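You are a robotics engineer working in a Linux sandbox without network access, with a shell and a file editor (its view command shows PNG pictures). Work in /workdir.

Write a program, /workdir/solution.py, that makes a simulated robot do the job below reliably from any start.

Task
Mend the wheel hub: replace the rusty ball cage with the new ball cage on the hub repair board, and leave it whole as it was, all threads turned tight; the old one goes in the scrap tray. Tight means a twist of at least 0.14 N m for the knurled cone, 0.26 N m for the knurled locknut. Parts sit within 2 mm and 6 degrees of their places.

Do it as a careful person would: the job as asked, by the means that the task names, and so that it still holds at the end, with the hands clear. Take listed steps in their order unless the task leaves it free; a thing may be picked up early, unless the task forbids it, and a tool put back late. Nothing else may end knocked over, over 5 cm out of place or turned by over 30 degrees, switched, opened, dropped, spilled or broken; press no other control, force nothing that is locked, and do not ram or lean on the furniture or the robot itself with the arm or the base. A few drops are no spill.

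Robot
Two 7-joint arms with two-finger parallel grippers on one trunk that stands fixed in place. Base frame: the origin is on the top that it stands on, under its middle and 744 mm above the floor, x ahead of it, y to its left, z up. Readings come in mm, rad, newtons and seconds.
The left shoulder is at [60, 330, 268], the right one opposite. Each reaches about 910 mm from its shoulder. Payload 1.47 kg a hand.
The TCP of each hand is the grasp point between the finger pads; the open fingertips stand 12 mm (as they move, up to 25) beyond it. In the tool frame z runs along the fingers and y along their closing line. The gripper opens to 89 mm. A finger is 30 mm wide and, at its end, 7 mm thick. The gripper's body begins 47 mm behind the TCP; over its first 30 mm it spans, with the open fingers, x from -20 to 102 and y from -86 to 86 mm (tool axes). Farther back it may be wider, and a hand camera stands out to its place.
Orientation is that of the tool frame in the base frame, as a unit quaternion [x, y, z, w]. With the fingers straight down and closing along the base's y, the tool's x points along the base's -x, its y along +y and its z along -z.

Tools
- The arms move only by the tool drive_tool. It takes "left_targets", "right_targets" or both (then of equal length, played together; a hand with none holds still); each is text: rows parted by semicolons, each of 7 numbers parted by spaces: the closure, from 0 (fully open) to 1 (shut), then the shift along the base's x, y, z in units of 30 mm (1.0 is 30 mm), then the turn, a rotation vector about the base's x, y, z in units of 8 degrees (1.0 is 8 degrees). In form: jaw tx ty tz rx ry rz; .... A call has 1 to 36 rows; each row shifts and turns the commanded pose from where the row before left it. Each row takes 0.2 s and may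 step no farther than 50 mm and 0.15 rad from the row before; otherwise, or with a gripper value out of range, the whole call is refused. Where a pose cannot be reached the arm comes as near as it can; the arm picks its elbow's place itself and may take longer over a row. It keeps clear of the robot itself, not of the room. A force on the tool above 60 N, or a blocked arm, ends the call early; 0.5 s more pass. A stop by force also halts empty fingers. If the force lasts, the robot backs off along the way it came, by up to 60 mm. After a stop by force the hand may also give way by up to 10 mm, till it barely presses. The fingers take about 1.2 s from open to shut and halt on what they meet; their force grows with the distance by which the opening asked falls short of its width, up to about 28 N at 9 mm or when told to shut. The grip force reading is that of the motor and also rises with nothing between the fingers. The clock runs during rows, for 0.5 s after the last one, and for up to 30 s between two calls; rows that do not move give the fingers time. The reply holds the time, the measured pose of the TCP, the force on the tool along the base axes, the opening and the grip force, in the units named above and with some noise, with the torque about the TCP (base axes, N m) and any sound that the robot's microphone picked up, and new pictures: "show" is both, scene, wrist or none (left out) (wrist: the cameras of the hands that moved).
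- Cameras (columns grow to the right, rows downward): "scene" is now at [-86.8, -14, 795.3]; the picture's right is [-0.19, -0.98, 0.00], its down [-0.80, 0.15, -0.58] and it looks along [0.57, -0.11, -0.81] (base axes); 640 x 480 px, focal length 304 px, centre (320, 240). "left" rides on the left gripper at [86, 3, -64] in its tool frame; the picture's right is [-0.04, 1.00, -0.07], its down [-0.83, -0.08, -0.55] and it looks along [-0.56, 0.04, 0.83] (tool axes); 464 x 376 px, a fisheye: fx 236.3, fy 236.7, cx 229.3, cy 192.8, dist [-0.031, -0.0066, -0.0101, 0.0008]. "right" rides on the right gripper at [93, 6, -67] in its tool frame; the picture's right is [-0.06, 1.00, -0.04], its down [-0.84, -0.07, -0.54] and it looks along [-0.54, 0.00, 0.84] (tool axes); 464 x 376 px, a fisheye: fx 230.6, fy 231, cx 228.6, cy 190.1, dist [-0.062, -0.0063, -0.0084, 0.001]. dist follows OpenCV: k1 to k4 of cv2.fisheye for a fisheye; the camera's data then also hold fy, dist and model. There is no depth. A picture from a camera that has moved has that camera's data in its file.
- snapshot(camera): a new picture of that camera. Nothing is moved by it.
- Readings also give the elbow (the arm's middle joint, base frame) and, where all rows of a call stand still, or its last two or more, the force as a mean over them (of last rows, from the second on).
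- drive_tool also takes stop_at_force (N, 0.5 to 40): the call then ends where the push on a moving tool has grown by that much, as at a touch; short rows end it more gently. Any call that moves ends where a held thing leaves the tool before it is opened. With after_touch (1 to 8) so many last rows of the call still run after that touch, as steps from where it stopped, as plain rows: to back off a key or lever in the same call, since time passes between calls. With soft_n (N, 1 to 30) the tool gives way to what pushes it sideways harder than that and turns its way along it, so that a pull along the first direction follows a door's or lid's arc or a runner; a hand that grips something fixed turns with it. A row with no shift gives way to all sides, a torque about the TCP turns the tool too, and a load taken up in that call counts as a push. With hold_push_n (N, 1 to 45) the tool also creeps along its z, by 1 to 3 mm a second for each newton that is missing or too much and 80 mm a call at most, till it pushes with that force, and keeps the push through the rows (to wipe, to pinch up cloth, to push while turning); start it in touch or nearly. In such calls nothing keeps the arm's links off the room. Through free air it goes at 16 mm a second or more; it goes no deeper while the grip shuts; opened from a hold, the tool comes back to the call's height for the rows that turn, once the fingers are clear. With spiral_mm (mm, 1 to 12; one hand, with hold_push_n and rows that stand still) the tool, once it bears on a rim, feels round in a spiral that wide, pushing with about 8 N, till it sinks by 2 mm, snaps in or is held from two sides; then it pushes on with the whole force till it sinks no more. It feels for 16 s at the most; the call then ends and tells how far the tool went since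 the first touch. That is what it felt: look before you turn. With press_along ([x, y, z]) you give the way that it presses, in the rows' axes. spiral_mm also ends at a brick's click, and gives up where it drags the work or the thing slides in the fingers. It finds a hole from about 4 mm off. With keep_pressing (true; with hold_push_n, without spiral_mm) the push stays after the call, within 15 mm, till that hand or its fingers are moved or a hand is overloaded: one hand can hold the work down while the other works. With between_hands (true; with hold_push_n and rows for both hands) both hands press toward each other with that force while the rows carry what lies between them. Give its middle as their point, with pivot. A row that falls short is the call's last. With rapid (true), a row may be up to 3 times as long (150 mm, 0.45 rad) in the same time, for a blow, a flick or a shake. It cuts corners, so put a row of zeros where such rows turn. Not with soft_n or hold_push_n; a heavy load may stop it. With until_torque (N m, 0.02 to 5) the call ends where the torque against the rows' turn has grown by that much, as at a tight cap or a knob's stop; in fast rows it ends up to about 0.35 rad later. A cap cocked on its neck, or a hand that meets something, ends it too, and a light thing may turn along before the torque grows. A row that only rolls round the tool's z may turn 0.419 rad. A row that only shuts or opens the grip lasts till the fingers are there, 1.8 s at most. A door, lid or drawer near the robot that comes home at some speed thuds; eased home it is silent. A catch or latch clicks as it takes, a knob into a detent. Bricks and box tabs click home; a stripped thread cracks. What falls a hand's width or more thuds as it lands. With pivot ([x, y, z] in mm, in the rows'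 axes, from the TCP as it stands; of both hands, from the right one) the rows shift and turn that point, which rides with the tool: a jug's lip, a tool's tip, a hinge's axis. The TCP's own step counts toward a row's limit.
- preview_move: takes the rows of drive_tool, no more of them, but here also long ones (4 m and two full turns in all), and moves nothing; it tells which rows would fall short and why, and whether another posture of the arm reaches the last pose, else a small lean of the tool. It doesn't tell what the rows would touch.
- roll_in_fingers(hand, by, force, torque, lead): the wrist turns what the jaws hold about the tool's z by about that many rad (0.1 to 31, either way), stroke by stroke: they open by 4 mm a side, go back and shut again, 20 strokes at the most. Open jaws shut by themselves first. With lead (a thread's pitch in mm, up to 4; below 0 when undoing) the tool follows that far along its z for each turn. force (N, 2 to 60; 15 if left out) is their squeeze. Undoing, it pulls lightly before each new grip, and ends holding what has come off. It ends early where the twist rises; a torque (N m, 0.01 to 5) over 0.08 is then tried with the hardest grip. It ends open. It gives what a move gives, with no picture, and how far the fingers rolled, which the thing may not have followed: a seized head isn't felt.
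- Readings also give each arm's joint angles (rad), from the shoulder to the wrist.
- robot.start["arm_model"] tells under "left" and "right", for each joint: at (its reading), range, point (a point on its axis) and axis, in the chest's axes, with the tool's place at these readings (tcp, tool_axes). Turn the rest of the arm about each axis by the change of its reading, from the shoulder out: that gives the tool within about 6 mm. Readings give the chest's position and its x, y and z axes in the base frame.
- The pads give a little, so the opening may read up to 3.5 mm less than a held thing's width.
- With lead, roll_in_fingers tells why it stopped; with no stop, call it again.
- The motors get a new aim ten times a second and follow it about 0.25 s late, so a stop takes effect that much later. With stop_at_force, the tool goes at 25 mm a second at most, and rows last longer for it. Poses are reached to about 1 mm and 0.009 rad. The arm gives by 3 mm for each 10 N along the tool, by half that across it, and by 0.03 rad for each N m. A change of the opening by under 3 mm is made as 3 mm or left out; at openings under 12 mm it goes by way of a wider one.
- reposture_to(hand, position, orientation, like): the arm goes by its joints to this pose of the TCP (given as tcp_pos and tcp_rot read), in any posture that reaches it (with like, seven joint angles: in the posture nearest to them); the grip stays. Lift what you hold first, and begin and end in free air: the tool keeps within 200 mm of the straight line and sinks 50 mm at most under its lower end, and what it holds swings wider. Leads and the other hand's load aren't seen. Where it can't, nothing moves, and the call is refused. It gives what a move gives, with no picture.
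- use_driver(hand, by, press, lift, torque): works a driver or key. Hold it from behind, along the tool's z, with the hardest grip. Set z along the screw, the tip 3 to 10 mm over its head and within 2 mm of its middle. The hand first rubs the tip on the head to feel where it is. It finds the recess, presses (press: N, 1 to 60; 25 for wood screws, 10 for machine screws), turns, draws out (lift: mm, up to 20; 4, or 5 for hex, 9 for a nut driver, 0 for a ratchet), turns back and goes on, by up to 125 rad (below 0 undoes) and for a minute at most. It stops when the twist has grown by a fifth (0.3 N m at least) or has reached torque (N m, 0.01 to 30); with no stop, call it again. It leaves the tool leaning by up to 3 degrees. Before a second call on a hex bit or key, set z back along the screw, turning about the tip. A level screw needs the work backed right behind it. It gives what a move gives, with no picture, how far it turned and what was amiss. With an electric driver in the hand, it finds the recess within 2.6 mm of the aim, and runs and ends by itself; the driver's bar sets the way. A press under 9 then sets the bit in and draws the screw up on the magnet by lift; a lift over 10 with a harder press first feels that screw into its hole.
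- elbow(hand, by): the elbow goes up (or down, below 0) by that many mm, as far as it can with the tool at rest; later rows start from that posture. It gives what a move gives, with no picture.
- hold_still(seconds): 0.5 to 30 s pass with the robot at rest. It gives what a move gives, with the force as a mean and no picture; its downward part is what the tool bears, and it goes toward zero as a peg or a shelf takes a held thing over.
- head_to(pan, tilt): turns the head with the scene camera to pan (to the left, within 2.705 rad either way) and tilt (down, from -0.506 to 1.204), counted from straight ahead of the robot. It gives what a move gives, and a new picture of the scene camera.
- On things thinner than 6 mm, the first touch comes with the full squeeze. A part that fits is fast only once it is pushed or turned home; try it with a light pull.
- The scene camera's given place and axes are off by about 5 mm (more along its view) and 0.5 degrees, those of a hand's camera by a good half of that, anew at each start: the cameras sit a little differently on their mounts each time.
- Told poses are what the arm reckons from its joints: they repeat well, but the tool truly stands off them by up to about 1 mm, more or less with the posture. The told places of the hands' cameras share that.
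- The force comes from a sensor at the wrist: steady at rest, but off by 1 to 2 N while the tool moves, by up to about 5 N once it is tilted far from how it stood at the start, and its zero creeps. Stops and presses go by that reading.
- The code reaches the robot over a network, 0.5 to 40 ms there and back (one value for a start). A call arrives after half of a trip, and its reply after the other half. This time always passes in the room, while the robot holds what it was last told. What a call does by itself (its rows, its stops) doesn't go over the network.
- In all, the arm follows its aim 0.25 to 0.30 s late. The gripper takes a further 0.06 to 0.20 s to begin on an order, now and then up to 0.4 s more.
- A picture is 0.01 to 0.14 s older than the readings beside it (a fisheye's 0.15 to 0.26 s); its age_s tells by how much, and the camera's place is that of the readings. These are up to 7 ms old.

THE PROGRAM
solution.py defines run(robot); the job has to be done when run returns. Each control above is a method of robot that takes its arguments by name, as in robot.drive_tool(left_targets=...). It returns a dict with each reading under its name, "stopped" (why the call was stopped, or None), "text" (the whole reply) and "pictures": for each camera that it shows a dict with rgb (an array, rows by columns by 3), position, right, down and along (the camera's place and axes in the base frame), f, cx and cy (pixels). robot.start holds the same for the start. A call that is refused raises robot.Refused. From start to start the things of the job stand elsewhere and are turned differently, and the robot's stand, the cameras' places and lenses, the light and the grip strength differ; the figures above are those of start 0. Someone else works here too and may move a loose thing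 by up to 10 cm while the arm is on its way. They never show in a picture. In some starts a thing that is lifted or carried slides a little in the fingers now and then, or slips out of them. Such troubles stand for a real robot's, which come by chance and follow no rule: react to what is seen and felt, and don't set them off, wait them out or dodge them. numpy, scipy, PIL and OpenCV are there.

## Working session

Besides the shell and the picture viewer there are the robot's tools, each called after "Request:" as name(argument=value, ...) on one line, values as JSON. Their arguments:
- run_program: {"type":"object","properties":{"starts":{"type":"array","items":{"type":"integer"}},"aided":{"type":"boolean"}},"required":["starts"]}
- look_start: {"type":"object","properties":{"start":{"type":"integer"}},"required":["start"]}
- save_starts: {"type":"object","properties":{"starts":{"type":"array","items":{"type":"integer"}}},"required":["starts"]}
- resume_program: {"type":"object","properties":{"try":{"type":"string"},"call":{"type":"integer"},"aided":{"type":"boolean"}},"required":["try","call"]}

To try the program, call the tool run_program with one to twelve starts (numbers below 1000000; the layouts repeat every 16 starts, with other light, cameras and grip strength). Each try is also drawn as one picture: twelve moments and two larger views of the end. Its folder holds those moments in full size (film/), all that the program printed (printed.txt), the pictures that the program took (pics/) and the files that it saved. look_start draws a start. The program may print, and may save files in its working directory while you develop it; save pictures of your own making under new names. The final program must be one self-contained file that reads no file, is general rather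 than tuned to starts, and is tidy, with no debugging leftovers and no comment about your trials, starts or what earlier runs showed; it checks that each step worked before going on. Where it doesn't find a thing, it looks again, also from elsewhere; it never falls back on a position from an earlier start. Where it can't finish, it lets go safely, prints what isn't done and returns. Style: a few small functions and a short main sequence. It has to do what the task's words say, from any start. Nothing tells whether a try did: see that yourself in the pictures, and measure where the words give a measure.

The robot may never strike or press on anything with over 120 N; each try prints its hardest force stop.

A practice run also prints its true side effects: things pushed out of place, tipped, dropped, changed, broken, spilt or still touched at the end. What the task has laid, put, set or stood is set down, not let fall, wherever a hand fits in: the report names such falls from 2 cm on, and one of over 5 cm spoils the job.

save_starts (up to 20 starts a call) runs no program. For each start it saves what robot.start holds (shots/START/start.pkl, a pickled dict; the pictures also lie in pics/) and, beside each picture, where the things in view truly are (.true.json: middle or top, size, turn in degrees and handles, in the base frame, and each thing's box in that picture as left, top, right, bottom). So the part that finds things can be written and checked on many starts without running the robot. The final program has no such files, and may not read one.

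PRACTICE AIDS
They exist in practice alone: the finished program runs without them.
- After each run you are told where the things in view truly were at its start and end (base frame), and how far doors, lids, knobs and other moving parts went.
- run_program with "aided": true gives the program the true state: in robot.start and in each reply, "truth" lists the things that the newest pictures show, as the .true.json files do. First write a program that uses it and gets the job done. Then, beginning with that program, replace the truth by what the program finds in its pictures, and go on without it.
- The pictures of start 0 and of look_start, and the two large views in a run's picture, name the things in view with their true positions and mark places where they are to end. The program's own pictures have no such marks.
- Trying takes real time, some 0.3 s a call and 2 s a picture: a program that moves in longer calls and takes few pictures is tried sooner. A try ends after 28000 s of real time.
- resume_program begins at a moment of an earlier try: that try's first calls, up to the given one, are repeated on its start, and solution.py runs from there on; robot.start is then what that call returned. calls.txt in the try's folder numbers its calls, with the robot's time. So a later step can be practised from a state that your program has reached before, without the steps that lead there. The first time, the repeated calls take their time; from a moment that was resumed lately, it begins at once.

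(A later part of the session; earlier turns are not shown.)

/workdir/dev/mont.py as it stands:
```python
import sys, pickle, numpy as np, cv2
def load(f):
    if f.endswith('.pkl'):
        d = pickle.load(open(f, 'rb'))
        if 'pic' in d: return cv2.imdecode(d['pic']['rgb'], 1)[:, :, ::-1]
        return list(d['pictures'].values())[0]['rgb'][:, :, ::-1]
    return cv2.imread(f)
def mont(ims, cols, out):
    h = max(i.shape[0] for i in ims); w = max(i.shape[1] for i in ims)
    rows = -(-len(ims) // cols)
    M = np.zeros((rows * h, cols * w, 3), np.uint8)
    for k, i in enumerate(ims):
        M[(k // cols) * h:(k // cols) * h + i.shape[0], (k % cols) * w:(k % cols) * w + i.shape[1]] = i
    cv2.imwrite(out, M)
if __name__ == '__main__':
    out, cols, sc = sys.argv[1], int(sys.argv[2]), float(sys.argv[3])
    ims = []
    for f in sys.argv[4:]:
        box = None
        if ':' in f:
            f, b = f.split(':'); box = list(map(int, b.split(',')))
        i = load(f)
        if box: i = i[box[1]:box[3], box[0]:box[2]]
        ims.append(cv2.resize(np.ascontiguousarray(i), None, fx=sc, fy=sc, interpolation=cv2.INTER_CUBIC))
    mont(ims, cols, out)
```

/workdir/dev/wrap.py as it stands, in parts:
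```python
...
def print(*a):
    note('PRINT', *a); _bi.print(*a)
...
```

View /tmp/a.png

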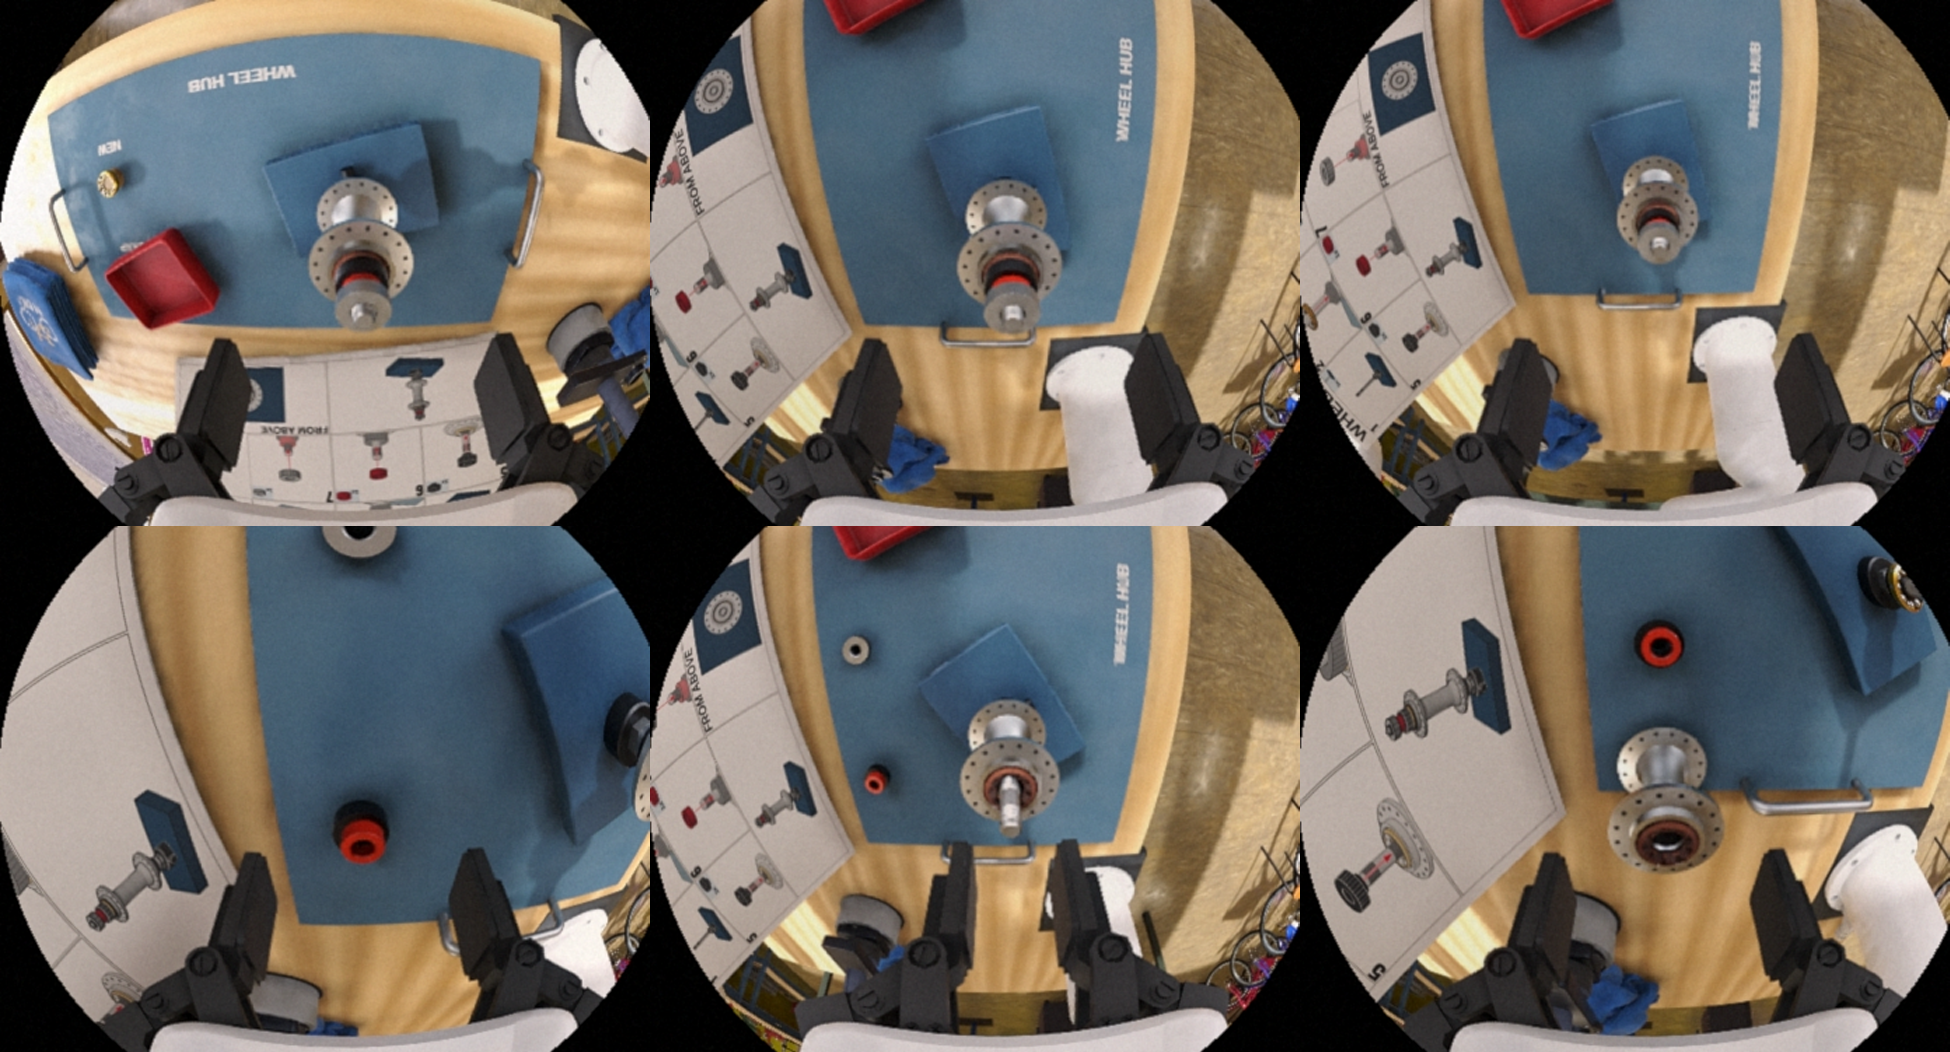

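View /workdir/start0/pics/000_scene.png

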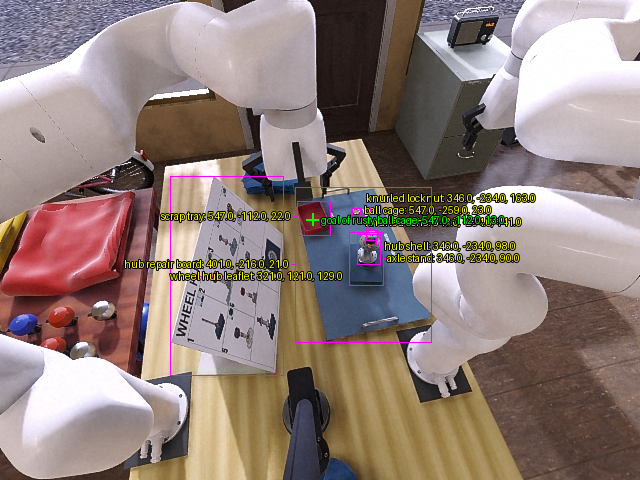

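```bash
cd /workdir; python dev/mont.py /tmp/a.png 3 6 runs/005_start3/p134_right.pkl:210,170,320,280 runs/005_start3/p097_right.pkl:205,130,315,240  runs/005_start3/p132_right.pkl:190,170,300,280 runs/005_start3/p101_right.pkl:190,170,300,280 runs/005_start3/p141_right.pkl:190,100,300,210 runs/005_start3/p143_right.pkl:190,100,300,210; python - <<'E'
import json
for f in ['shots/3/pics/000_scene.true.json','shots/3/pics/000_right.true.json']:
    d=json.load(open(f))
    for t in (d if isinstance(d,list) else d.get('things',d)): print(t)
E
tail -60 runs/005_start3/log.txt | cut -c1-200
```

```text
{'name': 'hub shell', 'centre': [331.0, -211.0, 95.0], 'size': [52.0, 52.0, 72.0], 'yaw': 15.0, 'tilt': 0, 'foot_top_z': [59.0, 131.0], 'box': [357, 236, 379, 264]}
{'name': 'ball cage', 'centre': [558.0, -239.0, 25.0], 'size': [26.0, 26.0, 7.0], 'yaw': 0.0, 'tilt': 0, 'foot_top_z': [22.0, 29.0], 'box': [353, 201, 361, 207]}
{'name': 'axle spacer', 'centre': [331.0, -211.0, 146.0], 'size': [18.0, 18.0, 8.0], 'yaw': 15.0, 'tilt': 0, 'foot_top_z': [142.0, 150.0]}
{'name': 'knurled cone', 'centre': [331.0, -211.0, 135.0], 'size': [25.0, 25.0, 14.0], 'yaw': 110.0, 'tilt': 0, 'foot_top_z': [128.0, 142.0], 'box': [365, 240, 375, 246]}
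{'name': 'knurled locknut', 'centre': [331.0, -211.0, 154.0], 'size': [24.0, 24.0, 8.0], 'yaw': 15.0, 'tilt': 0, 'foot_top_z': [150.0, 158.0], 'box': [366, 233, 376, 242]}
{'name': 'rusty ball cage', 'centre': [331.0, -211.0, 129.0], 'size': [26.0, 26.0, 7.0], 'yaw': 15.0, 'tilt': 0, 'foot_top_z': [126.0, 133.0]}
{'name': 'overhaul scrap', 'top': [533.0, -123.0, 15.0], 'size': [107.0, 82.0], 'yaw': -159.0}
{'name': 'wheel hub leaflet', 'centre': [354.0, 101.0, 137.0], 'size': [435.0, 200.0, 275.0], 'yaw': 7.0, 'tilt': 0, 'foot_top_z': [-1.0, 274.0], 'box': [206, 156, 310, 357]}
{'name': 'scrap tray', 'centre': [533.0, -123.0, 25.0], 'size': [113.0, 88.0, 28.0], 'yaw': -159.0, 'tilt': 0, 'foot_top_z': [11.0, 39.0], 'box': [305, 196, 344, 232]}
{'name': 'hub repair board', 'centre': [416.0, -193.0, 23.0], 'size': [486.0, 284.0, 48.0], 'yaw': 0.0, 'tilt': 0, 'foot_top_z': [-1.0, 47.0], 'box': [299, 180, 421, 325]}
{'name': 'axle stand', 'centre': [331.0, -211.0, 87.0], 'size': [120.0, 84.0, 152.0], 'yaw': 15.0, 'tilt': 0, 'foot_top_z': [11.0, 163.0], 'box': [343, 235, 387, 286]}
{'name': 'hub shell', 'centre': [331.0, -211.0, 95.0], 'size': [52.0, 52.0, 72.0], 'yaw': 15.0, 'tilt': 0, 'foot_top_z': [59.0, 131.0], 'box': [403, 66, 454, 119]}
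{'name': 'ball cage', 'centre': [558.0, -239.0, 25.0], 'size': [26.0, 26.0, 7.0], 'yaw': 0.0, 'tilt': 0, 'foot_top_z': [22.0, 29.0], 'box': [371, 179, 383, 191]}
{'name': 'axle spacer', 'centre': [331.0, -211.0, 146.0], 'size': [18.0, 18.0, 8.0], 'yaw': 15.0, 'tilt': 0, 'foot_top_z': [142.0, 150.0], 'box': [441, 93, 450, 108]}
{'name': 'knurled cone', 'centre': [331.0, -211.0, 135.0], 'size': [25.0, 25.0, 14.0], 'yaw': 110.0, 'tilt': 0, 'foot_top_z': [128.0, 142.0], 'box': [435, 88, 452, 111]}
{'name': 'knurled locknut', 'centre': [331.0, -211.0, 154.0], 'size': [24.0, 24.0, 8.0], 'yaw': 15.0, 'tilt': 0, 'foot_top_z': [150.0, 158.0], 'box': [442, 92, 459, 115]}
{'name': 'rusty ball cage', 'centre': [331.0, -211.0, 129.0], 'size': [26.0, 26.0, 7.0], 'yaw': 15.0, 'tilt': 0, 'foot_top_z': [126.0, 133.0], 'box': [434, 87, 448, 109]}
{'name': 'overhaul scrap', 'top': [533.0, -123.0, 15.0], 'size': [107.0, 82.0], 'yaw': -159.0}
{'name': 'wheel hub leaflet', 'centre': [354.0, 101.0, 137.0], 'size': [435.0, 200.0, 275.0], 'yaw': 7.0, 'tilt': 0, 'foot_top_z': [-1.0, 274.0], 'box': [391, -2, 485, 231]}
{'name': 'scrap tray', 'centre': [533.0, -123.0, 25.0], 'size': [113.0, 88.0, 28.0], 'yaw': -159.0, 'tilt': 0, 'foot_top_z': [11.0, 39.0], 'box': [399, 145, 434, 202]}
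{'name': 'hub repair board', 'centre': [416.0, -193.0, 23.0], 'size': [486.0, 284.0, 48.0], 'yaw': 0.0, 'tilt': 0, 'foot_top_z': [-1.0, 47.0], 'box': [298, -27, 481, 228]}
{'name': 'axle stand', 'centre': [331.0, -211.0, 87.0], 'size': [120.0, 84.0, 152.0], 'yaw': 15.0, 'tilt': 0, 'foot_top_z': [11.0, 163.0], 'box': [373, 36, 461, 133]}
106 290s move 331.4,-211.2,197.9 R179.9,-0,-0.2 F0,-0.2,0.4 T0 g0/22.3  
107 PIC right look
108 292s lower>move 331.8,-210.7,187.7 R179.9,-0.1,-0.1 F-0.4,-0.1,0.6 T0 g0/22.7 saf=3.0 stopped in row 6: TOUCH
109 PIC right look
110 294s jaws 331,-210.8,187.6 R179.9,-0.1,-0.1 F-0.5,-0.4,0.3 T0 g32/0.2  
111 295s move 330,-211.4,207.7 R179.9,-0.1,-0.1 F-0.1,-0.7,-0.2 T0 g32/0  
# shell
112 296s jaws 329.9,-211.5,208.5 R179.9,-0.1,-0.1 F0.2,-0.2,0.2 T0 g60.8/0  
113 298s move 330.8,-211.7,208.7 R179.9,-0.1,-0.1 F-0.4,-0.5,0 T-0.01 g60.8/0.1  
114 PIC right look
115 299s move 331.2,-210.4,143.9 R179.9,0.2,0.1 F0,-0.3,0.3 T0 g60.8/0  
116 301s lower>move 331.2,-211.2,139.4 R179.9,0.2,0.1 F-0.1,-0.2,0.2 T0 g60.8/0.1 saf=3.0 
117 302s jaws 331.2,-211.2,139.6 R-180,0.2,0.1 F0,-0.4,0.2 T0 g51.2/27.3  
    TRUE hub shell 325 -212 95 yaw 33.0 tilt 1
    TRUE rusty ball cage 325 -211 129 yaw 33.0 tilt 1
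118 PIC right look
119 309s move 331,-210.9,259.9 R-180,0.2,0.1 F0.1,0,-0.7 T-0.01 g51.2/27.5 saf=10 
    TRUE hub shell 324 -211 215 yaw 33.0 tilt 1
    TRUE rusty ball cage 324 -211 249 yaw 33.0 tilt 1
120 310s move 330.7,-211.2,259.2 R-180,0.2,0.1 F0,-0.2,-0.7 T-0.01 g51.2/27  
    TRUE hub shell 324 -212 214 yaw 33.0 tilt 1
121 PIC right look
    TRUE ball cage 325 -212 60 yaw 29.0 tilt 0
122 311s move 330.8,-211,259.5 R-165.6,0.3,0 F-0.1,-0.4,-0.5 T0 g51.2/27.1  
    TRUE hub shell 325 -213 215 yaw 47.0 tilt 1
    TRUE rusty ball cage 325 -213 249 yaw 47.0 tilt 1
123 313s move 331.3,-210.9,249.3 R-179.7,-0.2,-0.1 F-0.1,-0.6,-0.6 T0 g51.2/27.5  
    TRUE hub shell 325 -211 204 yaw 33.0 tilt 1
    TRUE rusty ball cage 325 -211 239 yaw 33.0 tilt 1
124 PIC right look
125 315s move 201,-91,263.8 R-179.7,-0,0.1 F-0.1,-0.2,-0.7 T0 g51.2/27.3  
    TRUE hub shell 195 -92 217 yaw 33.0 tilt 2
    TRUE rusty ball cage 194 -91 251 yaw 33.0 tilt 2
126 PIC right look
127 317s move 200.2,-91.6,122.7 R179.8,0.1,0.1 F0.1,-0.7,-0.4 T0 g51.2/27.6  
    TRUE hub shell 195 -92 75 yaw 33.0 tilt 2
    TRUE rusty ball cage 193 -92 110 yaw 33.0 tilt 2
128 PIC right look
129 318s move 201.1,-91.5,98.3 R179.8,0.1,0.1 F0.2,-0.4,-0.4 T0 g51.2/27.3  
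    TRUE hub shell 195 -92 51 yaw 33.0 tilt 2
    TRUE rusty ball cage 193 -92 86 yaw 33.0 tilt 2
130 319s lower>move 201.6,-90.1,95.4 R179.8,0,0.1 F-0.2,-0.6,0.8 T0 g51.2/27.4 saf=3.0 stopped in row 5: TOUCH
    TRUE hub shell 196 -91 48 yaw 33.0 tilt 2
    TRUE rusty ball cage 194 -91 83 yaw 33.0 tilt 2
131 320s jaws 201.5,-91.2,95.4 R179.8,0,0.1 F-0.2,-0.1,0.3 T0 g65.3/0.1  
    TRUE hub shell 197 -93 47 yaw 32.0 tilt 0
    TRUE rusty ball cage 196 -93 82 yaw 31.0 tilt 0
132 PIC right look
133 322s move 201.3,-90.4,125.5 R-179.7,-0.3,-0.2 F-0.2,0,0.2 T0 g70.4/0  
134 PIC right look
135 323s move 201.1,-91.7,208.1 R179.8,-0.1,-0.1 F0,-0.3,0.3 T0 g70.4/0  
136 325s move 330.7,-211.2,208.5 R-179.5,0.1,-0.1 F0.2,-0.1,0.2 T0 g70.4/0  
137 PIC right look
138 327s move 360.5,-211.5,161.7 R179.9,-0.1,0 F0.2,-0.1,0.3 T0.01 g70.4/0  
139 PIC right look
140 328s move 371.4,-211.2,121.7 R-179.9,-14.7,0.2 F-0.2,-0.1,0.2 T-0.01 g70.4/0.1  
141 PIC right look
142 330s move 361,-211.2,86.7 R-179.8,-27.8,-0.2 F0,-0.1,-0.2 T0 g70.4/0  
143 PIC right look
# [ 0.49  0.12 -0.2   2.33  0.17  1.17  0.18]
```

View /tmp/a.png

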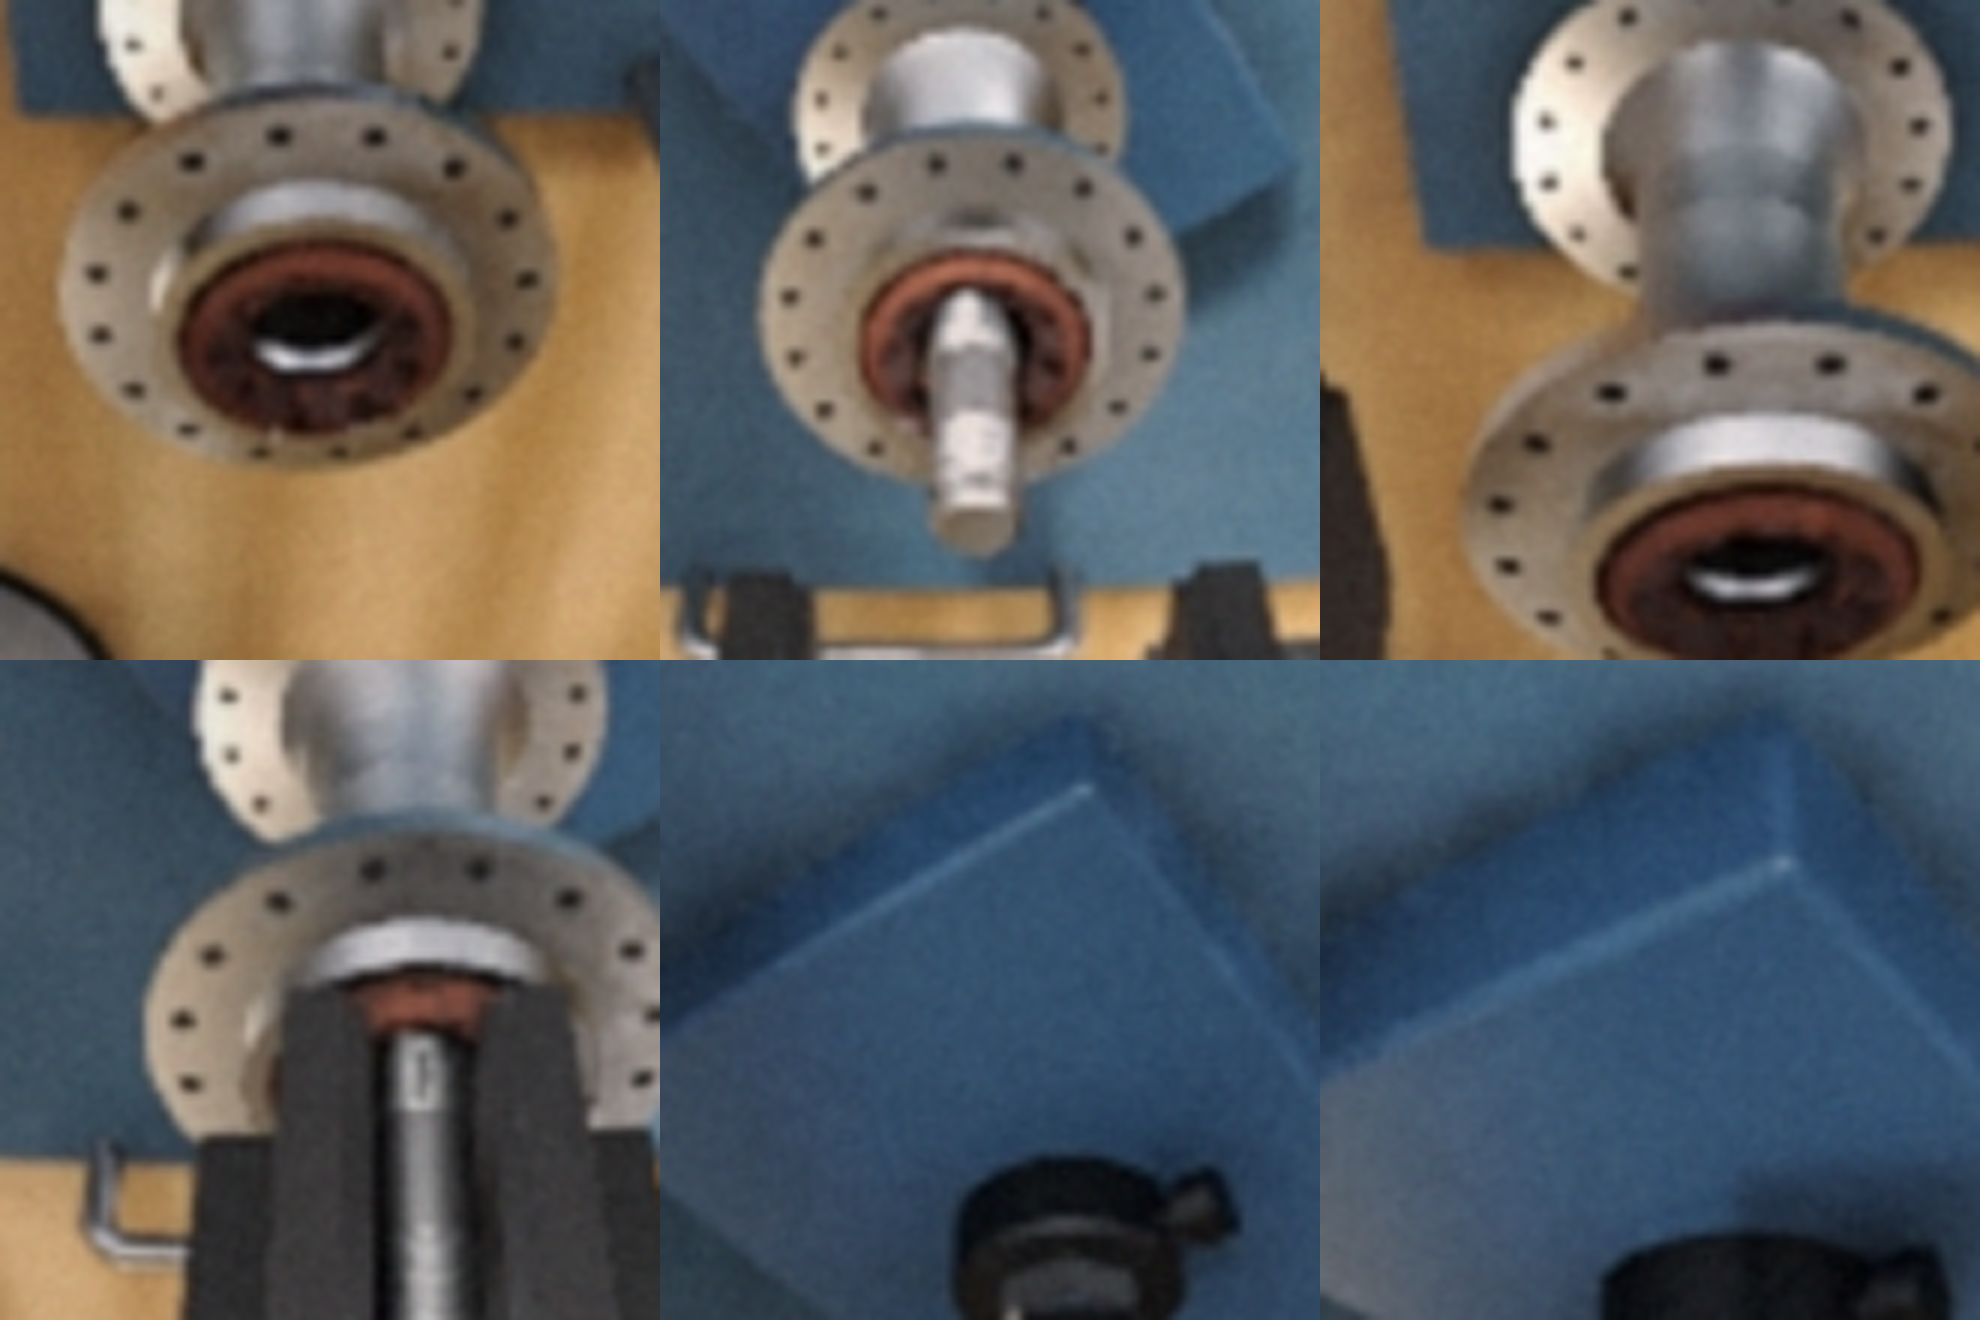

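```bash
cd /workdir; grep -v "PIC" runs/006_start3/log.txt | cut -c1-170 | sed -n 8,200p; python - <<'E'
import json
for s in range(16):
    d=json.load(open(f'shots/{s}/pics/000_scene.true.json'))
    d=d if isinstance(d,list) else d.get('things',d)
    print(s,[(t['name'][:9],t['tilt'],t['foot_top_z']) for t in d if 'cage' in t['name'] or 'shell' in t['name']])
E
```

```text
    TRUE scrap tray 533 -123 25 yaw -159.0 tilt 0
2 282s move LEFT 496.3,-27.1,448.3 R58.3,-0.2,0 F0.1,0.4,-0.5 T-0.01 g88.8/0.1  
3 284s move LEFT 499.1,-36.6,440.9 R66.4,0.2,-0.3 F-0.1,0.5,0 T-0.01 g88.8/0.1  
4 284s move LEFT 496.5,-39.8,436.7 R68.2,-0.4,0.3 F-0.1,-0.1,-0.2 T-0.01 g88.8/0.2  
5 285s move LEFT 483.9,-62.5,391 R83.5,-4,4.4 F-0.2,0.1,0.1 T-0.01 g88.8/0  
# [ 0.74  0.75  0.05  0.45 -0.04  2.05 -0.93] [234.  168.1 447. ]
# soft
6 286s jaws 330.7,-211.2,208.8 R-179.8,-0.1,-0.2 F-0.5,-0.4,0 T-0.01 g29.6/0  
7 288s move 330,-210.6,159.3 R-179.9,-0.1,-0.1 F-0.2,0,0.5 T0 g29.6/0  
8 290s lower>move 330.9,-210.5,155.8 R179.7,-0,-0.1 F-0.3,-0.3,0.7 T0 g29.6/0 saf=3.0 stopped in row 6: TOUCH
9 290s  330.8,-210.5,155.8 R179.7,-0,-0.2 F0,-0.4,0.4 T0 g29.6/0  
11 292s jaws 330.9,-210.5,156 R179.7,-0,-0.1 F-0.1,-0.5,0.8 T0 g26.9/0.1  
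    TRUE hub shell 330 -210 95 yaw 34.0 tilt 0
    TRUE rusty ball cage 330 -210 129 yaw 34.0 tilt 0
12 293s jaws 330.8,-210.5,156.4 R179.7,-0,-0.1 F-0.2,-0.3,1.5 T0.01 g24/0.5  
    TRUE rusty ball cage 330 -211 129 yaw 33.0 tilt 0
14 294s move 329.3,-210.8,169.8 R-179.8,0,-0.2 F-0.2,-0.1,0.1 T0 g23.7/0.2 saf=10 
15 295s  329.3,-210.9,169.6 R-179.8,0,-0.1 F0.1,0,0 T0 g23.7/0  
18 298s lower>move 329.8,-210.7,156.4 R-179.8,-0.1,0.3 F-0.2,-0.2,0.5 T0 g23.7/0.2 saf=3.0 stopped in row 12: TOUCH
19 299s jaws 329.8,-210.7,156.4 R-179.8,-0.1,0.3 F-0.2,-0.3,0.2 T0 g30.7/0  
20 300s move 330.2,-211.3,199.7 R179.7,-0,-0.2 F0.1,-0.2,-0.2 T0 g30.7/0.1  
# push8
22 302s jaws 330.3,-211.2,199.7 R179.7,-0,-0.1 F0.1,-0.3,-0.1 T-0.01 g30.7/0  
23 303s move 329.8,-211.5,159.8 R179.7,0.3,-0 F-0.4,-0.3,0.2 T0 g30.7/0.1  
24 305s lower>move 330.1,-211.1,155.8 R-179.8,0.2,0 F-0.3,-0.6,1.2 T0 g30.7/0 saf=3.0 stopped in row 6: TOUCH
    TRUE hub shell 330 -211 95 yaw 34.0 tilt 1
    TRUE rusty ball cage 331 -211 129 yaw 34.0 tilt 1
25 306s  330.1,-211.1,155.8 R-179.8,0.3,0 F0,-0.5,0.9 T0.01 g30.7/0  
27 307s  331.2,-210.4,155.1 R-179.8,0.6,-0.5 F-1.1,0.9,7.8 T0 g31.2/1.3 hold_push_n=8 keep_pressing=True 
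    TRUE hub shell 331 -210 95 yaw 34.0 tilt 2
    TRUE rusty ball cage 331 -209 129 yaw 34.0 tilt 2
28 309s  332.7,-210.9,158.4 R-179.8,0.5,-0.2 F2.5,-1.3,7.8 T0 g9.1/27.9 hold_push_n=8 
    TRUE hub shell 330 -211 95 yaw 33.0 tilt 0
    TRUE rusty ball cage 330 -211 129 yaw 36.0 tilt 0
30 312s jaws 332.7,-211,158.3 R-179.8,0.5,-0.2 F0,-0.1,0.2 T-0.01 g31.2/0.1  
31 313s move 329.7,-211.8,197.5 R179.7,0,0.2 F0,-0.4,0.2 T-0.01 g31.2/0  
# push20
33 314s jaws 329.5,-211.5,197 R179.7,-0.1,0.2 F0,-0.2,0 T0 g31.2/0.1  
34 315s move 330,-211.1,157.9 R-179.8,-0.2,-0.2 F-0.5,0,0.2 T0 g31.2/0  
35 316s lower>move 330.2,-210.9,155.2 R-179.8,-0.1,-0.2 F-0.1,-0.3,0.5 T0 g31.2/0.1 saf=3.0 stopped in row 5: TOUCH
36 317s  330.1,-210.9,155.2 R-179.8,-0.1,-0.2 F0,-0.3,0.2 T0 g31.2/0  
38 320s  332.8,-209.5,154.5 R179.8,0.7,-0.2 F-2.3,-1.2,18.7 T0.02 g33.3/4.1 hold_push_n=20 keep_pressing=True 
    TRUE hub shell 332 -210 95 yaw 32.0 tilt 1
    TRUE rusty ball cage 332 -209 129 yaw 37.0 tilt 1
39 322s  333.2,-209.3,156.3 R179.7,0.5,-0.3 F-4.3,-2.4,21.2 T0 g23.7/26.9 hold_push_n=20 
41 323s move 332.7,-210.6,158.3 R179.7,0.2,0.1 F-2.5,-5.1,3.9 T-0.01 g9.1/19.6 saf=10 stopped in row 2: the held thing left the tool; the commanded pose is now the measur
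    TRUE hub shell 331 -211 95 yaw 32.0 tilt 0
    TRUE rusty ball cage 330 -211 129 yaw 37.0 tilt 0
42 324s  332.7,-210.6,158.3 R179.7,0.2,0.1 F-2.4,-5.3,3.4 T-0.01 g9.1/27.6  
45 325s lower>move 332.7,-210.6,158.3 R179.7,0.2,0.2 F-0.5,-3.9,2 T0.01 g9.1/28.5 saf=3.0 stopped in row 3: TOUCH
    TRUE ball cage 558 -238 25 yaw 0.0 tilt 0
46 326s jaws 332.7,-210.6,158.3 R179.7,0.2,0.1 F-0.2,-0.1,0.5 T-0.01 g31.2/0  
    TRUE rusty ball cage 330 -210 129 yaw 37.0 tilt 0
47 328s move 330.2,-209.1,199 R-179.9,0.5,-0.5 F-0.3,-0.3,-0.1 T0 g31.2/0.1  
# lean
49 329s jaws 330.3,-209.1,199.3 R-179.9,0.3,-0.3 F-0.2,-0.3,0 T0 g31.2/0  
50 330s move 330.7,-210.6,160.1 R-179.9,-0.1,-0.5 F0.1,0.1,0.2 T0.01 g31.2/0.1  
51 332s lower>move 331.4,-210.6,155.7 R-179.9,0,-0.2 F-0.2,-0.2,0.5 T0 g31.2/0 saf=3.0 stopped in row 6: TOUCH
52 333s  330.5,-210.4,155.5 R-179.9,0,-0.2 F0.1,-0.2,0.4 T0 g31.2/0.2  
    TRUE hub shell 330 -211 95 yaw 32.0 tilt 0
54 334s jaws 330.6,-210.4,155.9 R-179.9,0,-0.2 F0.1,-0.2,1.4 T0 g25.9/0.6  
55 336s jaws 331.2,-210.2,158 R-179.9,0.2,-0.2 F-0.1,0,0.9 T0 g22.7/0  stopped in row 3: the held thing left the tool; the commanded pose is now the measured one
    TRUE hub shell 330 -209 95 yaw 31.0 tilt 1
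    TRUE rusty ball cage 331 -208 129 yaw 35.0 tilt 1
57 337s move 329.9,-210.1,172.5 R-179.8,0.2,-0.2 F-0.3,-0.3,0.3 T-0.01 g22.7/0.1 saf=10 
    TRUE hub shell 330 -210 95 yaw 31.0 tilt 0
    TRUE rusty ball cage 331 -210 129 yaw 35.0 tilt 0
58 338s  330,-210.1,172.5 R-179.8,0.2,-0.2 F-0.1,-0.4,0.3 T-0.01 g22.7/0  
61 341s lower>move 330.5,-210,157.3 R-179.9,0.1,0.3 F0,-0.3,0.9 T0 g22.7/0.1 saf=3.0 stopped in row 13: TOUCH
    TRUE hub shell 331 -210 95 yaw 31.0 tilt 0
62 343s jaws 329.5,-209.8,157.2 R-179.9,0.1,0.3 F0,-0.4,0.4 T0 g30.7/0.1  
63 344s move 328.8,-211.2,200.2 R179.7,0.2,-0.2 F-0.1,-0.4,0.2 T0 g30.7/0.1  
0 [('ball cage', 0, [19.0, 27.0]), ('hub shell', 0, [59.0, 137.0]), ('ball cage', 0, [132.0, 139.0])]
1 [('ball cage', 0, [18.0, 25.0]), ('hub shell', 0, [53.0, 120.0]), ('ball cage', 0, [116.0, 122.0])]
2 [('ball cage', 0, [22.0, 29.0]), ('hub shell', 0, [56.0, 123.0]), ('ball cage', 0, [119.0, 125.0])]
3 [('hub shell', 0, [59.0, 131.0]), ('ball cage', 0, [22.0, 29.0]), ('rusty bal', 0, [126.0, 133.0])]
4 [('hub shell', 0, [58.0, 131.0]), ('ball cage', 0, [21.0, 28.0]), ('rusty bal', 0, [126.0, 133.0])]
5 [('ball cage', 0, [18.0, 25.0]), ('hub shell', 0, [56.0, 127.0])]
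6 [('hub shell', 0, [52.0, 121.0]), ('ball cage', 0, [16.0, 22.0]), ('rusty bal', 0, [117.0, 123.0])]
7 [('ball cage', 0, [16.0, 23.0]), ('hub shell', 0, [56.0, 132.0]), ('ball cage', 0, [126.0, 134.0])]
8 [('ball cage', 0, [19.0, 26.0]), ('hub shell', 0, [59.0, 136.0]), ('ball cage', 0, [131.0, 138.0])]
9 [('ball cage', 0, [19.0, 26.0]), ('hub shell', 0, [57.0, 130.0])]
10 [('ball cage', 0, [12.0, 18.0]), ('hub shell', 0, [46.0, 114.0])]
11 [('hub shell', 0, [59.0, 131.0]), ('ball cage', 0, [22.0, 29.0])]
12 [('hub shell', 0, [51.0, 119.0]), ('ball cage', 0, [17.0, 24.0]), ('rusty bal', 0, [114.0, 121.0])]
13 [('hub shell', 0, [56.0, 126.0]), ('ball cage', 0, [21.0, 28.0]), ('rusty bal', 0, [121.0, 128.0])]
14 [('hub shell', 0, [52.0, 120.0]), ('ball cage', 0, [17.0, 23.0]), ('rusty bal', 0, [115.0, 122.0])]
15 [('hub shell', 0, [54.0, 131.0]), ('ball cage', 0, [14.0, 22.0]), ('rusty bal', 0, [126.0, 133.0])]
```

```bash
cd /workdir; ls runs/004_start3; python dev/mont.py /tmp/a.png 3 1.4 runs/004_start3/new.pkl runs/005_start3/p141_right.pkl runs/005_start3/p143_right.pkl runs/006_start3/p013_left.pkl runs/006_start3/p044_right.pkl runs/005_start3/p101_right.pkl
```

```text
calls.txt
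film
film.png
h180.pkl
h270.pkl
h90.pkl
hh.pkl
new.pkl
ov0.pkl
ov1.pkl
pics
printed.txt
solution.py
```

View /tmp/a.png

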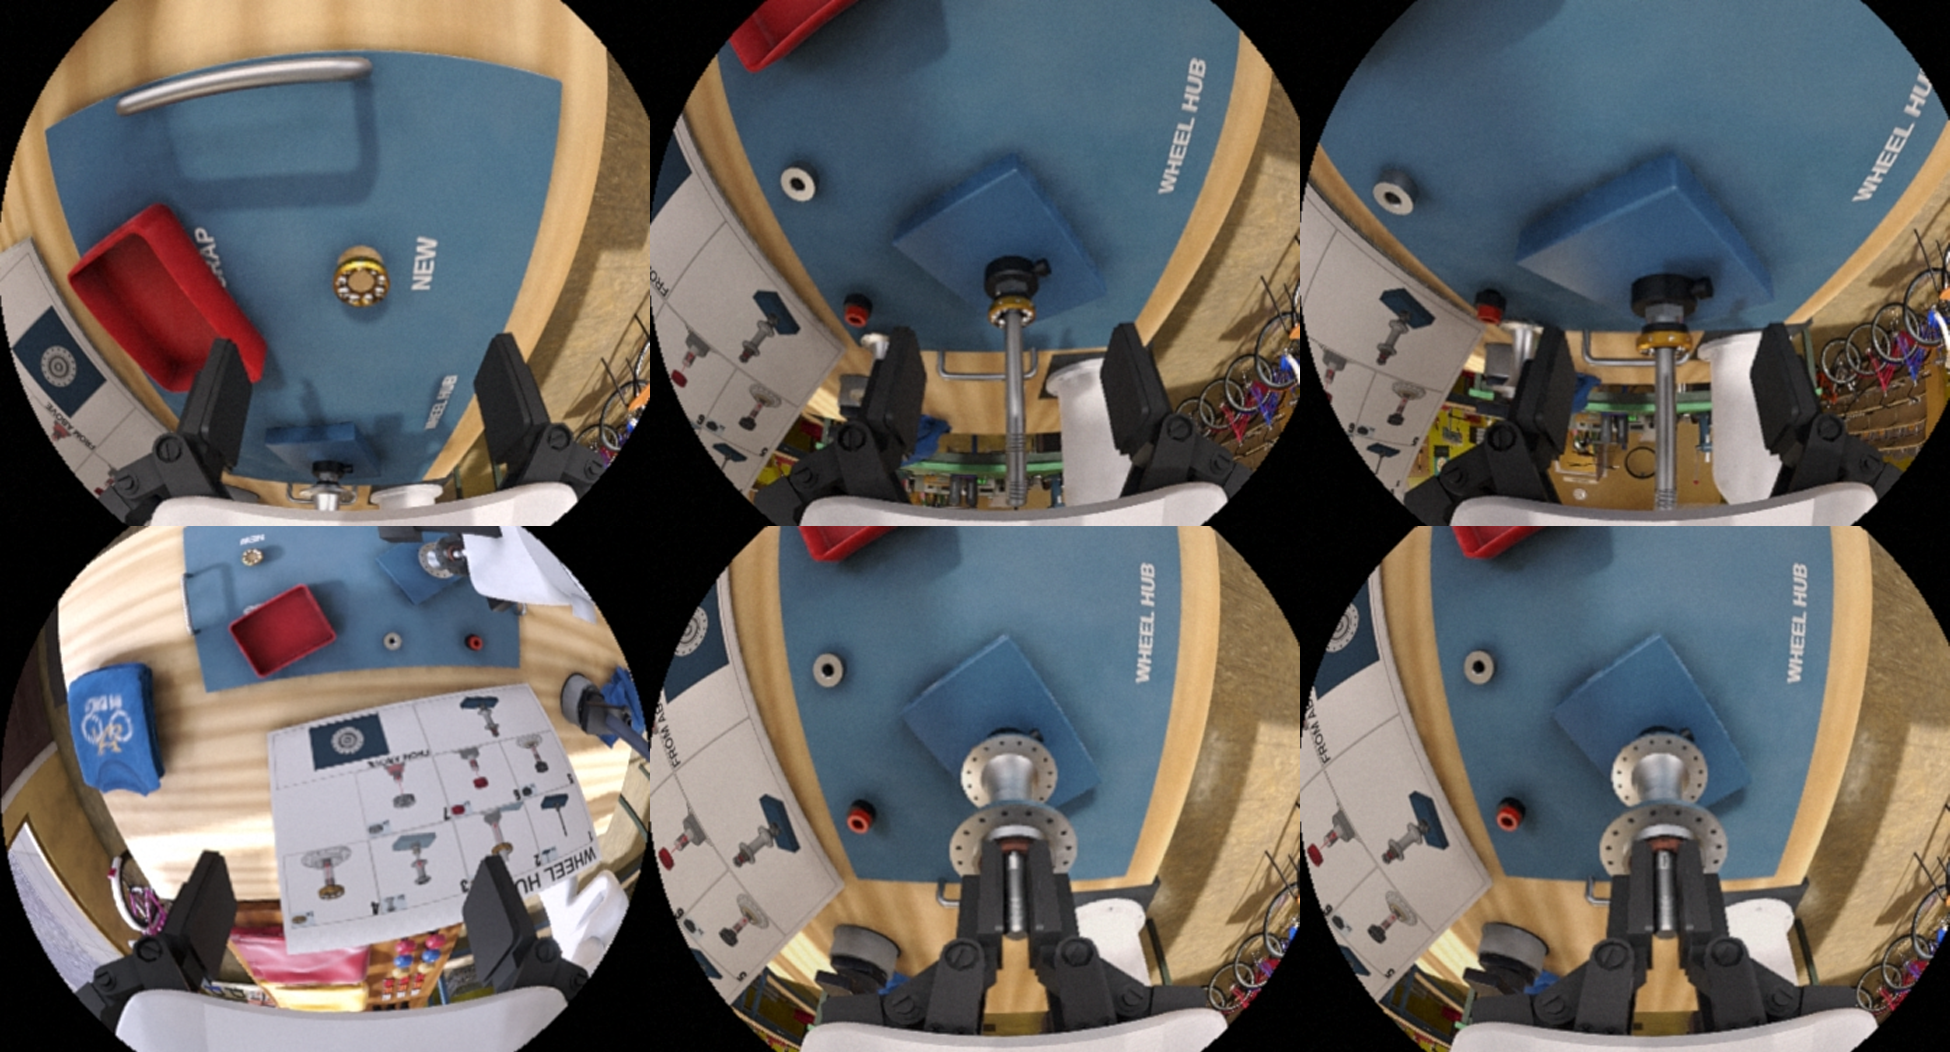

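```bash
cd /workdir; python dev/mont.py /tmp/a.png 3 8 runs/004_start3/new.pkl:220,160,300,240 runs/005_start3/p143_right.pkl:220,195,300,275 runs/005_start3/p141_right.pkl:220,180,300,260 runs/004_start3/new.pkl:120,230,200,310  runs/004_start3/new.pkl:320,230,400,310 runs/005_start3/p101_right.pkl:220,200,300,280
```

```text
(no output)
```

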